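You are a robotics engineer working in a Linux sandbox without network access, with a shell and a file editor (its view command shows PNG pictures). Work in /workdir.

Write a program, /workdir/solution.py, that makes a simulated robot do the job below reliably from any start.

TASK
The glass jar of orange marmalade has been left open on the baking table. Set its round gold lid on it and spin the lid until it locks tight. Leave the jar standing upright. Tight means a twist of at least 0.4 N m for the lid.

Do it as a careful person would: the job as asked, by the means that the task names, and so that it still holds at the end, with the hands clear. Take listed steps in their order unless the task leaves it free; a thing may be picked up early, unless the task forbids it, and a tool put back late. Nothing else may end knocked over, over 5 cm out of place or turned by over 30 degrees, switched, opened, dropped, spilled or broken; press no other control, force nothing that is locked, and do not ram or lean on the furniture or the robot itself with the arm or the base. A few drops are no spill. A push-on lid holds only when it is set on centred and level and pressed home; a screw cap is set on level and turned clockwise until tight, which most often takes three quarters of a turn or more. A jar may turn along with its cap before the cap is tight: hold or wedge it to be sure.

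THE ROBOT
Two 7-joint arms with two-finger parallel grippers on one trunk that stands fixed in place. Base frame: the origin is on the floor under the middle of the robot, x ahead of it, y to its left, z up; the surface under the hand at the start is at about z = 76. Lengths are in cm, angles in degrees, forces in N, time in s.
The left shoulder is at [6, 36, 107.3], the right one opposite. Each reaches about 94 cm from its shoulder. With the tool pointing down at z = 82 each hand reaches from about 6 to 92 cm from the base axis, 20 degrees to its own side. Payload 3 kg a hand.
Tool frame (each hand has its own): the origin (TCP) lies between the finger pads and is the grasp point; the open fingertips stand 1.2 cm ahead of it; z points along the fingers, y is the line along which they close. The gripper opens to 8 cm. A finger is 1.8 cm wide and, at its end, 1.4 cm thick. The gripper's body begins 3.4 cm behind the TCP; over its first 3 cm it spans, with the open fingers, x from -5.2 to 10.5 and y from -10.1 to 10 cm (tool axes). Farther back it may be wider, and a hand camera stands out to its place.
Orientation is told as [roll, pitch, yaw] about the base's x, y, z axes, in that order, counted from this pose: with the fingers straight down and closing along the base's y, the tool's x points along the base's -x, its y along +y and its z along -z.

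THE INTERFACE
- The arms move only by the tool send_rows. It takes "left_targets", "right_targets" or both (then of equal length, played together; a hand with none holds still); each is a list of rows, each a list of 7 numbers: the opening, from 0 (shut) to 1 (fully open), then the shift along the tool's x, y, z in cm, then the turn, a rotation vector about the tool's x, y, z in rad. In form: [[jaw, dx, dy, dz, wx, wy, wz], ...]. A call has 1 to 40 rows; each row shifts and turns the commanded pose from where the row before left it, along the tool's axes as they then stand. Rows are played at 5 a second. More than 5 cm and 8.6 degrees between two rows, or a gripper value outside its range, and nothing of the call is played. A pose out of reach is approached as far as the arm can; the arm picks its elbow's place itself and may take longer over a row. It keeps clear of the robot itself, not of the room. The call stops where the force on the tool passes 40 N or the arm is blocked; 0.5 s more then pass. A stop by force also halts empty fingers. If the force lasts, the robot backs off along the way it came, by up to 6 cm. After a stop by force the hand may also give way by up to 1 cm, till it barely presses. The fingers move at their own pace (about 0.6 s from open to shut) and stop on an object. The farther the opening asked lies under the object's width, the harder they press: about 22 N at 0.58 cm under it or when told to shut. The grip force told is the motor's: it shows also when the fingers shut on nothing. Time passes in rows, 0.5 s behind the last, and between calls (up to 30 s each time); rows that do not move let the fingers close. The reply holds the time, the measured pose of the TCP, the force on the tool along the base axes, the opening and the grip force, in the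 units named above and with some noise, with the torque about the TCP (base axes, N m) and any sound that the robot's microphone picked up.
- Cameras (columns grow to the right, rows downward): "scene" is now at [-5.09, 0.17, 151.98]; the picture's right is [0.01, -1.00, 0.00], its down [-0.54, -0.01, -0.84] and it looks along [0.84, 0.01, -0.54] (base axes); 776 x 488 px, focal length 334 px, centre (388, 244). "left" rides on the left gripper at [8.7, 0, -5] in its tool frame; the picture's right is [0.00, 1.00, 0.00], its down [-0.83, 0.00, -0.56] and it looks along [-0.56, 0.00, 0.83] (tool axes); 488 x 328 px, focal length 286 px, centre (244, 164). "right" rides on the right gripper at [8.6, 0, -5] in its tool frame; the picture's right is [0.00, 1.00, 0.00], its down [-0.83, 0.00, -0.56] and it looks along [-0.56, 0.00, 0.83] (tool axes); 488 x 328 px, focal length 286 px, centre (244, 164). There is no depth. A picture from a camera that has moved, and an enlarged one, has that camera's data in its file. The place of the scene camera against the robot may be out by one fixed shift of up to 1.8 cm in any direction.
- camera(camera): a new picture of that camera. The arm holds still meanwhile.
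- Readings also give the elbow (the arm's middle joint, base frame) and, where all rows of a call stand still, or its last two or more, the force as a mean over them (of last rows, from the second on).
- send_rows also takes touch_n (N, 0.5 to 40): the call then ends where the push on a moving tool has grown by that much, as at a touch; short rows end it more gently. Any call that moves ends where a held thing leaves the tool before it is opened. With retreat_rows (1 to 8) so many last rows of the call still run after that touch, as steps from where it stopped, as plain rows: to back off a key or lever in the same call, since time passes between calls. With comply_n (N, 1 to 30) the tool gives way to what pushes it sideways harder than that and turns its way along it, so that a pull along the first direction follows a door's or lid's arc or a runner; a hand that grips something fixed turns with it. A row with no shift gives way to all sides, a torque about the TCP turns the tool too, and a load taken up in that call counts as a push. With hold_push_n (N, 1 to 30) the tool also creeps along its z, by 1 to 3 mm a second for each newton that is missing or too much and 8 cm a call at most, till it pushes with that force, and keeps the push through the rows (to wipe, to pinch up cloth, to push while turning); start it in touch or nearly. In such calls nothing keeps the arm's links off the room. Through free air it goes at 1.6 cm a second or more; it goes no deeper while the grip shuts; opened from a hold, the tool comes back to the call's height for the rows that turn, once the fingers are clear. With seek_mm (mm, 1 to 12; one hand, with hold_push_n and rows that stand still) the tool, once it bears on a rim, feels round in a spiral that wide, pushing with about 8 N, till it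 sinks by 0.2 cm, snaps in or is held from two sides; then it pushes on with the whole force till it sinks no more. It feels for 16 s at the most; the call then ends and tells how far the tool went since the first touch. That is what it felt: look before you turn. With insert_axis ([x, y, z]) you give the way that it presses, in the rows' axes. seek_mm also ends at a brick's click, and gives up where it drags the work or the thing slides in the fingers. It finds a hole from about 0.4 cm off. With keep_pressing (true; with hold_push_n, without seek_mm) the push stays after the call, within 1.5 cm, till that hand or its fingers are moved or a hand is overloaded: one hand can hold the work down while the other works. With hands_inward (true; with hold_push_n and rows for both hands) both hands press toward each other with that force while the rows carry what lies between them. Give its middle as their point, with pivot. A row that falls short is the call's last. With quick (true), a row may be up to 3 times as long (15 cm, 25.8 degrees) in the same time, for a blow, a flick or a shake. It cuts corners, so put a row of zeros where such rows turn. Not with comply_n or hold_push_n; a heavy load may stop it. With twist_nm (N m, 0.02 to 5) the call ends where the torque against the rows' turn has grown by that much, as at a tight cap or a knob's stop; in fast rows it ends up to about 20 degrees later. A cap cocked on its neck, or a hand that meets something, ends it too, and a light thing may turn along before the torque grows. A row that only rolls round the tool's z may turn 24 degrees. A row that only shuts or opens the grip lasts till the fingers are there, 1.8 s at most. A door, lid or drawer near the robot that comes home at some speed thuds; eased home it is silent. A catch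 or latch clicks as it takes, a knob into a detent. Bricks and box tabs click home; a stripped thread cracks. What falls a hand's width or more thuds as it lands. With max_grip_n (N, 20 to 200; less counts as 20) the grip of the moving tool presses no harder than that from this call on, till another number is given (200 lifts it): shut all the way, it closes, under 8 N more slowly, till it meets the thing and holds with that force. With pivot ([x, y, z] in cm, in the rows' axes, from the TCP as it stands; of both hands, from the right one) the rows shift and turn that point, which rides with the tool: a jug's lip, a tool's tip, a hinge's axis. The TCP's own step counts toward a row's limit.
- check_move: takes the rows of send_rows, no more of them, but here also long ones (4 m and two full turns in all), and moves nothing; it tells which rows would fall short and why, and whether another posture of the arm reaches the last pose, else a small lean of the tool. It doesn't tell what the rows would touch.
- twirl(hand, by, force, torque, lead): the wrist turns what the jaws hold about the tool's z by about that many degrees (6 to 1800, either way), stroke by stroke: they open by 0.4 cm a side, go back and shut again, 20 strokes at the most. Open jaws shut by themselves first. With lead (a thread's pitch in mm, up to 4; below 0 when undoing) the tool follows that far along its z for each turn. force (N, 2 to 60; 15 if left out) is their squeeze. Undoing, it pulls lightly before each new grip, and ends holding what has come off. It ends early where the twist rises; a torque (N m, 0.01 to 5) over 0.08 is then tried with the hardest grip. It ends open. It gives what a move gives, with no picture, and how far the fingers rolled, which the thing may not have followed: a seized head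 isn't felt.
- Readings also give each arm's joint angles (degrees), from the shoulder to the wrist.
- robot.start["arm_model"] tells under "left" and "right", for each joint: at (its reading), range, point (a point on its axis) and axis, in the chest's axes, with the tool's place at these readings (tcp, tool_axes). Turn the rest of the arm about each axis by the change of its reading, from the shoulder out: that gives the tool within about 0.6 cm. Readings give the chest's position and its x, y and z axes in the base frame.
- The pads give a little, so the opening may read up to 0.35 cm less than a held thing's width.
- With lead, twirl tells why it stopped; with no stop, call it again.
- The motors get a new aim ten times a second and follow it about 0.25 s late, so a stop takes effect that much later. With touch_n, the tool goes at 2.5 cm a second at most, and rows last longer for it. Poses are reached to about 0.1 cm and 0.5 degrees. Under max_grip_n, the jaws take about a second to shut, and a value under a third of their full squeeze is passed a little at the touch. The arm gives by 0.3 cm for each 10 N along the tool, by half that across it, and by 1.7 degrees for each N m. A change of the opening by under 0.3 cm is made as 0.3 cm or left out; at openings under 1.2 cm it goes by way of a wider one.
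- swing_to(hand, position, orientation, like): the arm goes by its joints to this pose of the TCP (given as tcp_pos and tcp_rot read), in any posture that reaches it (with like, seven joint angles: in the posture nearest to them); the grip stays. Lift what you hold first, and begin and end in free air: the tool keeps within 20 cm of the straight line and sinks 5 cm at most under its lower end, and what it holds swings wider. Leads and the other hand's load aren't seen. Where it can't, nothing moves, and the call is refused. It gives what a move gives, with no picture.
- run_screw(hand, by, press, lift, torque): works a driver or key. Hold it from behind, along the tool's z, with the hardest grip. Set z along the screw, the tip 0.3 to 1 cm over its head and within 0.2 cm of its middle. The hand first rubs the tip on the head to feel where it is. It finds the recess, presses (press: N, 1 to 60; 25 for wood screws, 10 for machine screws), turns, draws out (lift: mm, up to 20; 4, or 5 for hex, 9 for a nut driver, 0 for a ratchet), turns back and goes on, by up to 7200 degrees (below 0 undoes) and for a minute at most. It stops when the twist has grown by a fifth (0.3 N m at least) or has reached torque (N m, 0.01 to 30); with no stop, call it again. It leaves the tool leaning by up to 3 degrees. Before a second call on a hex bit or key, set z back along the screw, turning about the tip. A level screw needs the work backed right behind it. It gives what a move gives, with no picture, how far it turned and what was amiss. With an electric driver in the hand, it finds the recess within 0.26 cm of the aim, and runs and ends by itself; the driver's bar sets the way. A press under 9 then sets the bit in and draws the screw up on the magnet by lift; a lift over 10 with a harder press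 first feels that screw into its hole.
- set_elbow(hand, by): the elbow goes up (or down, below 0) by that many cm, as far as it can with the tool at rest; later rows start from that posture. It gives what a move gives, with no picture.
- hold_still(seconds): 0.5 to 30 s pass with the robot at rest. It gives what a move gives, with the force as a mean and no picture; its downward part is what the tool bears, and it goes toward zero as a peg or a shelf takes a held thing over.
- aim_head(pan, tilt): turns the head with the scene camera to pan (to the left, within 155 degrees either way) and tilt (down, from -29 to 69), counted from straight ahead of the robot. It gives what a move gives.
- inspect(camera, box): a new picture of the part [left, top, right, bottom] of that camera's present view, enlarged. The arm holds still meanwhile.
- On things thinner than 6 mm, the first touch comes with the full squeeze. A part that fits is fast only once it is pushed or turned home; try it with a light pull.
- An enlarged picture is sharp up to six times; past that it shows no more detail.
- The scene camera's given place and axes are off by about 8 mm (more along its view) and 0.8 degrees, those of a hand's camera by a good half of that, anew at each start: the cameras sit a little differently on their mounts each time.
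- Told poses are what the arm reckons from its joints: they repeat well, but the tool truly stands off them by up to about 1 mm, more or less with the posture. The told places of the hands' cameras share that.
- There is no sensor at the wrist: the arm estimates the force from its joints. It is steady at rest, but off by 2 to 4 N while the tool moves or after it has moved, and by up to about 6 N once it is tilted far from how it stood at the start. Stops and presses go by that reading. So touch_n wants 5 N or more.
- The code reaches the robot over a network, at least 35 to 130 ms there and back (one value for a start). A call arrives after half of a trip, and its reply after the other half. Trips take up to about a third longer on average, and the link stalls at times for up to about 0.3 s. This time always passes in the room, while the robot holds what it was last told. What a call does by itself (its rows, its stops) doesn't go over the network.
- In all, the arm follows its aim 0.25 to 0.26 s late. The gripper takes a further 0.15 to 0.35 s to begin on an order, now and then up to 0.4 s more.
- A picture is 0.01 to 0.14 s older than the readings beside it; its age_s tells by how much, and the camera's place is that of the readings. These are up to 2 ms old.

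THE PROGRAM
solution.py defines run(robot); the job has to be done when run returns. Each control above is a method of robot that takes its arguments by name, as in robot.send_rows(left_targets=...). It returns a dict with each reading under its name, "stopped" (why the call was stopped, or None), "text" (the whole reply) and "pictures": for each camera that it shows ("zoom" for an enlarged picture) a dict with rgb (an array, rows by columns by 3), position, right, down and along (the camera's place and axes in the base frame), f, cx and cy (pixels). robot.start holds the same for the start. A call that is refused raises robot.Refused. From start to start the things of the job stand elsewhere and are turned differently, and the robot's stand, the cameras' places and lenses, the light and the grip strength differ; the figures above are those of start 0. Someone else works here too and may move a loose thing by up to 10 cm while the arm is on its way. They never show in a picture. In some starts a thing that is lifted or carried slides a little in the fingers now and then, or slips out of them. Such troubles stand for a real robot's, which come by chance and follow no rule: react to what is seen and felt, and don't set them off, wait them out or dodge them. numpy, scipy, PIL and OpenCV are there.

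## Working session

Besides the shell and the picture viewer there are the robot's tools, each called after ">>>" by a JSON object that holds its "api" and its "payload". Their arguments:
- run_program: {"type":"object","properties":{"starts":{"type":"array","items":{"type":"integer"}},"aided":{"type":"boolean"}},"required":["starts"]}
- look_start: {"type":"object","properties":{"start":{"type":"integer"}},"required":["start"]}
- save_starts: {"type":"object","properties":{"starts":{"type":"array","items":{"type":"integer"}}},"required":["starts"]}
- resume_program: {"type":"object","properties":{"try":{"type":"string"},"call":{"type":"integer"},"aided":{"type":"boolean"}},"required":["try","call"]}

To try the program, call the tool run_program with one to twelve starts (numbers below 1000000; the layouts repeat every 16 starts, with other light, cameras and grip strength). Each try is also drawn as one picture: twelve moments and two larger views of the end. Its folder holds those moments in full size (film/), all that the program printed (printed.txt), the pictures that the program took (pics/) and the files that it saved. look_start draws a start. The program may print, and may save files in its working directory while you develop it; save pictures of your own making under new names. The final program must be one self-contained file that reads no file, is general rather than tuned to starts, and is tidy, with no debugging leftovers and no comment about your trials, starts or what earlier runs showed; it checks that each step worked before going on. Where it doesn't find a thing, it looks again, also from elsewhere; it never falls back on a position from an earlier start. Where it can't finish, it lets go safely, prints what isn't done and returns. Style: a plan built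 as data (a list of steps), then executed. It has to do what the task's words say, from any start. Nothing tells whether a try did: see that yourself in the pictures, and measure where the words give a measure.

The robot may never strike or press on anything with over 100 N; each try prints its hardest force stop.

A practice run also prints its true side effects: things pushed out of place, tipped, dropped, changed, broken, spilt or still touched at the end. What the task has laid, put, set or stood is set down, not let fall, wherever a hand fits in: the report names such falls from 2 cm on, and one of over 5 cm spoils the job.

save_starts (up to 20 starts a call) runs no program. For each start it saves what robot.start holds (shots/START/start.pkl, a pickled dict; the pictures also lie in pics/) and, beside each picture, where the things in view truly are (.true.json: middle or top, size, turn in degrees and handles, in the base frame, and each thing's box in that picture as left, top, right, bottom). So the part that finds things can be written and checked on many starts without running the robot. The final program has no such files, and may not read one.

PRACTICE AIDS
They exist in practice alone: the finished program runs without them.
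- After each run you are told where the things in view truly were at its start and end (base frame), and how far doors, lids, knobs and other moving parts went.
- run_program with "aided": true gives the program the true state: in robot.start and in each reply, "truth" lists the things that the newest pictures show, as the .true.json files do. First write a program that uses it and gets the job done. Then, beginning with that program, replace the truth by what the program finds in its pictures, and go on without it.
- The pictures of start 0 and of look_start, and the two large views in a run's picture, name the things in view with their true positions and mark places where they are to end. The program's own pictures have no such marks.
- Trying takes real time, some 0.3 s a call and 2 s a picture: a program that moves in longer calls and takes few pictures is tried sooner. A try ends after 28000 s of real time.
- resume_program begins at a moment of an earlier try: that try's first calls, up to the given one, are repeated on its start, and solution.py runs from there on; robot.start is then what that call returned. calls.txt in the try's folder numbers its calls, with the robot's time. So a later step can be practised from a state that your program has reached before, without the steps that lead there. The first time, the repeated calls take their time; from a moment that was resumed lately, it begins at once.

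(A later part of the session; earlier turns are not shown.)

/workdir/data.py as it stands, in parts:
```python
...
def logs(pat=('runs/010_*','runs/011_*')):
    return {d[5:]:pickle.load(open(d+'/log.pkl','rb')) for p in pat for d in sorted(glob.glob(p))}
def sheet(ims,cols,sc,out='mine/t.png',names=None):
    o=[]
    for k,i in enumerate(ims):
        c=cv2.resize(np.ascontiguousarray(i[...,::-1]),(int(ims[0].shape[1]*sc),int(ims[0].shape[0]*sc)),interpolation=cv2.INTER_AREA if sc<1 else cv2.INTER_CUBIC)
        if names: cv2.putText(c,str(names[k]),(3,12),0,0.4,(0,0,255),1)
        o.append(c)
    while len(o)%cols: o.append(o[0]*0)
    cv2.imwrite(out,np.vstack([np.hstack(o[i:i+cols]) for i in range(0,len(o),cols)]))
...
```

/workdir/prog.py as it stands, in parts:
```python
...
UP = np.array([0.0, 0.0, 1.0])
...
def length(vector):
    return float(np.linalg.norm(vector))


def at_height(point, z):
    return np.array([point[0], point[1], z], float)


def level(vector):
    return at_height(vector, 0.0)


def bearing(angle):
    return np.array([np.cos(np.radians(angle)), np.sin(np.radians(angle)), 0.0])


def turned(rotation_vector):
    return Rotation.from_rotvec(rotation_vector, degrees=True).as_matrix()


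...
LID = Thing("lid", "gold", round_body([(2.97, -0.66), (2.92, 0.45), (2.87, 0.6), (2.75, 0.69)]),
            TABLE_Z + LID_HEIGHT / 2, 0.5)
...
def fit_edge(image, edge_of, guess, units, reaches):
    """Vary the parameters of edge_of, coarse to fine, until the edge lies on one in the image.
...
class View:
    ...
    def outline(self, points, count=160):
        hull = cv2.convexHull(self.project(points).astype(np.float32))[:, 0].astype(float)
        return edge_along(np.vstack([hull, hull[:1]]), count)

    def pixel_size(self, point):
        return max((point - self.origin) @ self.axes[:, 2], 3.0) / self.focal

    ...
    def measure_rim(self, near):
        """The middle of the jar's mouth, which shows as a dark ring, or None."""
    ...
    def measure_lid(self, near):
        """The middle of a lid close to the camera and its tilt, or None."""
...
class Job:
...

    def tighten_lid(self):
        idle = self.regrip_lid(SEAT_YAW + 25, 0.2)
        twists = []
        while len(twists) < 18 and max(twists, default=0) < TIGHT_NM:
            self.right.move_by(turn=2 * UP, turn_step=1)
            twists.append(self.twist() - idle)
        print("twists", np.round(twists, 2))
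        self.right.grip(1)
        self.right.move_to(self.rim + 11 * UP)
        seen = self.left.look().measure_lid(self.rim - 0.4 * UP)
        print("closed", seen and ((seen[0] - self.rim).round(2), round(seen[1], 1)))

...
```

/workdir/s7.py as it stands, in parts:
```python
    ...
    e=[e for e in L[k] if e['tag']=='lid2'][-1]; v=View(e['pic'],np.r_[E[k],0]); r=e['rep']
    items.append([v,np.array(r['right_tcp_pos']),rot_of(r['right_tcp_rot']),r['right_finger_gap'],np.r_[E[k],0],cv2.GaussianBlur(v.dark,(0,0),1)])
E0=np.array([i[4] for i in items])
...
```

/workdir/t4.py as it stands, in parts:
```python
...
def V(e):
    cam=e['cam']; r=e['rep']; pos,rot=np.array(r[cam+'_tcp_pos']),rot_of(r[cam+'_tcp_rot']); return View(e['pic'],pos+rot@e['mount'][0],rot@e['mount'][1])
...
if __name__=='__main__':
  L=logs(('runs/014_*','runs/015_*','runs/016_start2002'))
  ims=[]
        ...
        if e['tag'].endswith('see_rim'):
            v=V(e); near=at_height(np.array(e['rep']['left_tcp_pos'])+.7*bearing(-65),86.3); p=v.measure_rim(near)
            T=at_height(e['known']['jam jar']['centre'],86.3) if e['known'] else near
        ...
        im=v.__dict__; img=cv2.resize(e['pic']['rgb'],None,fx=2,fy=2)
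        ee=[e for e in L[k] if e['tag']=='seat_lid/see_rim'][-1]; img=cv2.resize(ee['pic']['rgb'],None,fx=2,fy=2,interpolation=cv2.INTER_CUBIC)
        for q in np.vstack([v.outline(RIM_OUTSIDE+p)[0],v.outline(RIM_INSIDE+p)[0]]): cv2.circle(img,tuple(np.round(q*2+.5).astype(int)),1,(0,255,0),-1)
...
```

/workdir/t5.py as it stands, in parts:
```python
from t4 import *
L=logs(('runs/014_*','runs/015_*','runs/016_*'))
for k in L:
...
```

```bash
cd /workdir && cat > t7.py <<'E'
from t4 import *
L=logs(('runs/015_start21','runs/015_start22'))
rng=np.random.default_rng(0)
k='015_start21'; e=L[k][-1]; v=V(e); rim=e['rim']; ims=[]
for off in ([0,0,0],[0,0,-.4],[0,0,.3],[.4,0,0],[-.4,0,0],[0,.4,0],[0,-.5,-.5]):
    r=v.measure_lid(rim+np.array(off)); print(off,(r[0]-rim).round(2),round(r[1],1),round(v.match,2))
    if len(ims)<2:
        img=cv2.resize(e['pic']['rgb'],None,fx=2,fy=2,interpolation=cv2.INTER_CUBIC)
        for q in v.outline(LID.shape+r[0])[0]: cv2.circle(img,tuple(np.round(q*2+.5).astype(int)),1,(0,255,0),-1)
        ims.append(img)
sheet(ims,2,.8)
E
python t7.py
```

```text
[0, 0, 0] [-0.   -0.46 -0.31] 5.4 0.4
[0, 0, -0.4] [-0.03  0.05 -0.25] 1.1 0.73
[0, 0, 0.3] [-0.   -0.46 -0.31] 5.4 0.4
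[0.4, 0, 0] [-0.   -0.46 -0.31] 5.4 0.4
[-0.4, 0, 0] [-0.   -0.46 -0.31] 5.3 0.4
[0, 0.4, 0] [-0.03  0.05 -0.25] 1.1 0.73
[0, -0.5, -0.5] [-0.03  0.05 -0.25] 1.0 0.73
```

View /workdir/mine/t.png

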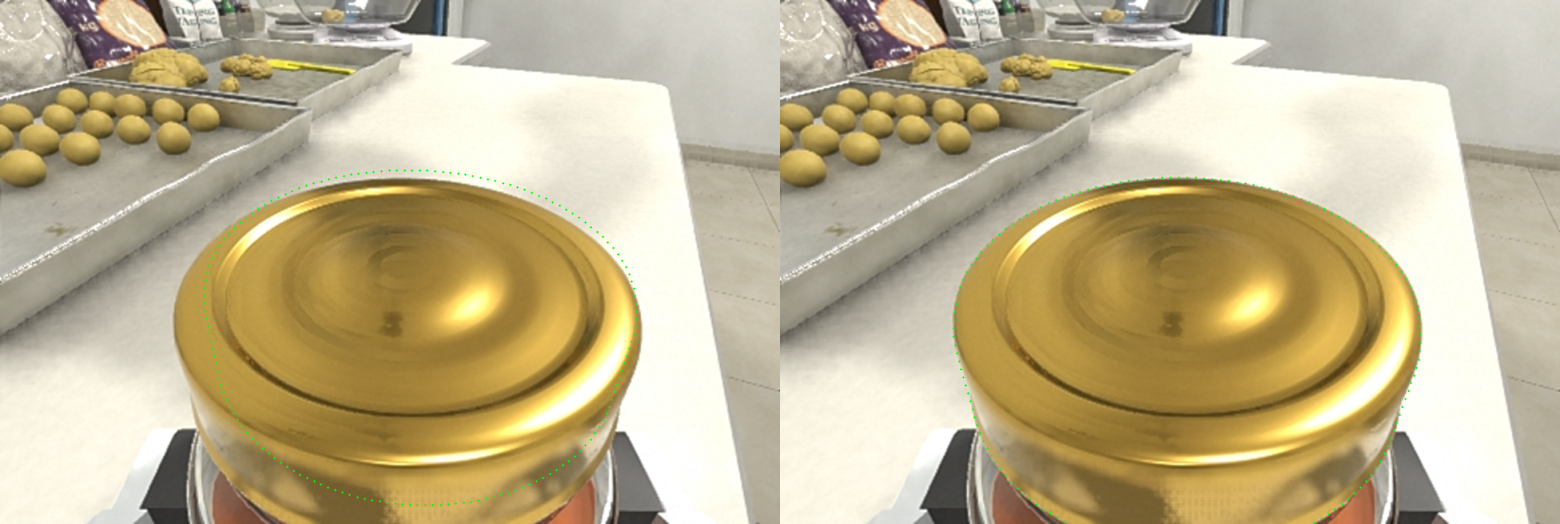

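```bash
cd /workdir && cat > t6.py <<'E'
from t4 import *
from multiprocessing import Pool
L=logs(('runs/014_*','runs/015_*','runs/016_*'))
def ml(self, near):
    def edge(pose):
        tilt = turned(level(pose[3:])) if len(pose) > 3 else np.eye(3)
        return self.outline(LID.shape @ tilt.T + near + self.axes @ pose[:3])
    units = self.pixel_size(near) * np.array([1, 1, 2, 25, 25])
    def settle(guess):
        shift, _ = fit_edge(self.gold, edge, guess, units[:3], [24, 12, 6])
        pose, g = fit_edge(self.gold, edge, [*shift, 0, 0], units, [6, 4])
        pose, y = fit_edge(self.yellow, edge, pose, units, [3, 1.5, 1.5])
        return pose,(g+y)/2
    fits=[settle(g) for g in ([0,0,0],[.5,0,0],[-.5,0,0],[0,.5,0],[0,-.5,0])]
    pose,m=max(fits,key=lambda f:f[1])
    self.match = m; self.n=sum(length(f[0][:3]-pose[:3])<.05 for f in fits)
    return (near + self.axes @ pose[:3], length(pose[3:]))
def one(k):
    rng=np.random.default_rng(0); cv2.setNumThreads(1)
    e=[e for e in L[k] if e['tag']=='seat_lid/see_rim'][-1]; v=V(e); rim=v.measure_rim(at_height(np.array(e['rep']['left_tcp_pos'])+.7*bearing(-65),86.3))
    p,t=ml(v,rim+.3*UP); o='none: m %.2f d %.1f |'%(v.match,length(p-rim))
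    ee=[e for e in L[k] if e['tag'] in('seat_lid','tighten_lid') and e['cam']=='left']
    for e in (ee[0],ee[-2],ee[-1]):
        v=V(e); near=np.array(e['rep']['right_tcp_pos'])-.8*UP if e is ee[0] else rim
        t0=time.time(); c,t=ml(v,near); dt=time.time()-t0; m=v.match; n=v.n; bad=0
        for i in range(2):
            off=rng.normal(size=3); off*=1.0/length(off)
            r=ml(v,c+off); bad+= length(r[0]-c)>.06
        o+=' m %.2f n %d bad %d z %.2f t %.1f |'%(m,n,bad,(c-rim)[2],t)
    return k+' '+o+' %.1fs'%dt
with Pool(8) as p: print('\n'.join(p.map(one,list(L))))
E
nproc; time OMP_NUM_THREADS=1 OPENBLAS_NUM_THREADS=1 python t6.py
```

```text
2
014_start16 none: m 0.24 d 15.4 | m 0.60 n 5 bad 0 z 1.58 t 1.6 | m 0.68 n 5 bad 0 z 0.03 t 1.4 | m 0.70 n 5 bad 0 z -0.27 t 2.0 | 2.2s
014_start17 none: m 0.19 d 12.0 | m 0.62 n 5 bad 0 z 1.48 t 0.8 | m 0.69 n 5 bad 0 z -0.02 t 0.6 | m 0.75 n 5 bad 0 z -0.30 t 0.7 | 1.9s
014_start18 none: m 0.27 d 14.1 | m 0.58 n 5 bad 0 z 1.57 t 1.6 | m 0.65 n 5 bad 0 z 0.01 t 1.2 | m 0.70 n 5 bad 0 z -0.26 t 1.5 | 2.2s
014_start19 none: m 0.36 d 44.9 | m 0.58 n 5 bad 0 z 1.66 t 0.7 | m 0.69 n 5 bad 0 z 0.17 t 0.6 | m 0.73 n 5 bad 0 z -0.09 t 0.8 | 1.9s
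015_start20 none: m 0.41 d 27.1 | m 0.65 n 5 bad 0 z 1.65 t 2.4 | m 0.74 n 5 bad 0 z 0.05 t 1.2 | m 0.75 n 5 bad 0 z -0.23 t 1.4 | 2.2s
015_start21 none: m 0.43 d 89.5 | m 0.62 n 5 bad 0 z 1.50 t 0.8 | m 0.72 n 5 bad 0 z 0.01 t 0.6 | m 0.76 n 3 bad 0 z -0.25 t 1.0 | 2.4s
015_start22 none: m 0.17 d 1.1 | m 0.64 n 5 bad 0 z 1.51 t 0.5 | m 0.69 n 5 bad 0 z 0.03 t 1.0 | m 0.73 n 5 bad 0 z -0.27 t 1.3 | 2.3s
015_start23 none: m 0.46 d 42.8 | m 0.59 n 5 bad 0 z 1.42 t 1.0 | m 0.73 n 5 bad 0 z -0.04 t 0.5 | m 0.75 n 5 bad 0 z -0.31 t 0.5 | 1.8s
015_start24 none: m 0.04 d 4.8 | m 0.61 n 5 bad 0 z 1.34 t 1.3 | m 0.68 n 5 bad 0 z 0.02 t 0.7 | m 0.72 n 5 bad 0 z -0.23 t 1.1 | 2.3s
015_start25 none: m 0.22 d 20.7 | m 0.60 n 5 bad 0 z 1.41 t 2.2 | m 0.70 n 5 bad 0 z 0.01 t 1.1 | m 0.73 n 5 bad 0 z -0.26 t 1.3 | 1.8s
015_start26 none: m 0.43 d 29.0 | m 0.60 n 5 bad 0 z 1.45 t 1.7 | m 0.69 n 5 bad 0 z 0.04 t 1.1 | m 0.72 n 5 bad 0 z -0.24 t 1.1 | 2.0s
015_start27 none: m 0.37 d 19.0 | m 0.58 n 5 bad 0 z 1.48 t 1.9 | m 0.68 n 5 bad 0 z 0.04 t 1.4 | m 0.72 n 5 bad 0 z -0.24 t 1.6 | 2.2s
015_start28 none: m 0.45 d 103.6 | m 0.61 n 5 bad 0 z 1.49 t 1.5 | m 0.68 n 5 bad 0 z 0.02 t 1.2 | m 0.72 n 5 bad 0 z -0.27 t 1.3 | 2.1s
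015_start29 none: m 0.25 d 11.9 | m 0.61 n 5 bad 0 z 1.51 t 1.1 | m 0.73 n 5 bad 0 z 0.04 t 1.2 | m 0.78 n 5 bad 0 z -0.26 t 1.3 | 1.9s
015_start30 none: m 0.40 d 48.4 | m 0.62 n 5 bad 0 z 1.17 t 1.0 | m 0.66 n 5 bad 0 z 0.00 t 1.1 | m 0.72 n 5 bad 0 z -0.27 t 1.2 | 2.1s
015_start31 none: m 0.45 d 61.5 | m 0.61 n 5 bad 0 z 1.55 t 0.4 | m 0.71 n 5 bad 0 z -0.00 t 1.1 | m 0.75 n 5 bad 0 z -0.31 t 1.1 | 1.9s
016_start1001 none: m 0.27 d 8.5 | m 0.60 n 5 bad 0 z 1.54 t 1.4 | m 0.66 n 4 bad 0 z 0.01 t 1.0 | m 0.71 n 5 bad 0 z -0.26 t 1.3 | 2.1s
016_start10011 none: m 0.54 d 15.7 | m 0.59 n 5 bad 0 z 1.46 t 1.1 | m 0.73 n 5 bad 0 z -0.01 t 0.8 | m 0.75 n 5 bad 0 z -0.32 t 1.0 | 1.7s
016_start11012 none: m 0.09 d 1.3 | m 0.69 n 5 bad 0 z 1.21 t 2.2 | m 0.74 n 5 bad 0 z 0.04 t 1.2 | m 0.78 n 5 bad 0 z -0.25 t 1.1 | 1.6s
016_start12016 none: m 0.38 d 112.2 | m 0.63 n 5 bad 0 z 1.10 t 1.5 | m 0.71 n 5 bad 0 z -0.00 t 0.4 | m 0.73 n 5 bad 0 z -0.30 t 0.7 | 1.7s
016_start2002 none: m 0.26 d 14.3 | m 0.59 n 5 bad 0 z 1.48 t 1.1 | m 0.69 n 5 bad 0 z 0.18 t 0.6 | m 0.73 n 5 bad 0 z -0.09 t 0.6 | 2.0s
016_start3003 none: m 0.55 d 13.1 | m 0.60 n 5 bad 0 z 1.64 t 1.0 | m 0.71 n 5 bad 0 z -0.01 t 1.0 | m 0.73 n 5 bad 0 z -0.32 t 1.0 | 1.8s
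016_start4004 none: m 0.16 d 41.1 | m 0.63 n 5 bad 0 z 1.25 t 1.1 | m 0.70 n 5 bad 0 z 0.01 t 1.1 | m 0.73 n 5 bad 0 z -0.31 t 1.3 | 1.8s
016_start5005 none: m 0.25 d 13.4 | m 0.65 n 5 bad 0 z 1.23 t 1.2 | m 0.72 n 5 bad 0 z 0.02 t 1.2 | m 0.77 n 5 bad 0 z -0.24 t 1.3 | 1.6s
016_start6006 none: m 0.37 d 100.3 | m 0.64 n 5 bad 0 z 1.59 t 1.4 | m 0.74 n 5 bad 0 z 0.06 t 1.0 | m 0.76 n 5 bad 0 z -0.18 t 1.1 | 0.9s
016_start7007 none: m 0.18 d 16.4 | m 0.67 n 5 bad 0 z 1.55 t 0.4 | m 0.74 n 5 bad 0 z -0.01 t 0.8 | m 0.78 n 5 bad 0 z -0.29 t 0.9 | 0.8s
016_start8008 none: m 0.41 d 71.3 | m 0.60 n 5 bad 0 z 1.46 t 2.0 | m 0.66 n 5 bad 0 z 0.02 t 1.3 | m 0.70 n 5 bad 0 z -0.26 t 1.7 | 0.9s
016_start9010 none: m 0.49 d 28.1 | m 0.62 n 5 bad 0 z 1.39 t 1.3 | m 0.73 n 5 bad 0 z 0.00 t 1.1 | m 0.76 n 5 bad 0 z -0.27 t 1.1 | 0.9s
real	1m18.919s
user	2m35.183s
sys	0m0.441s
```

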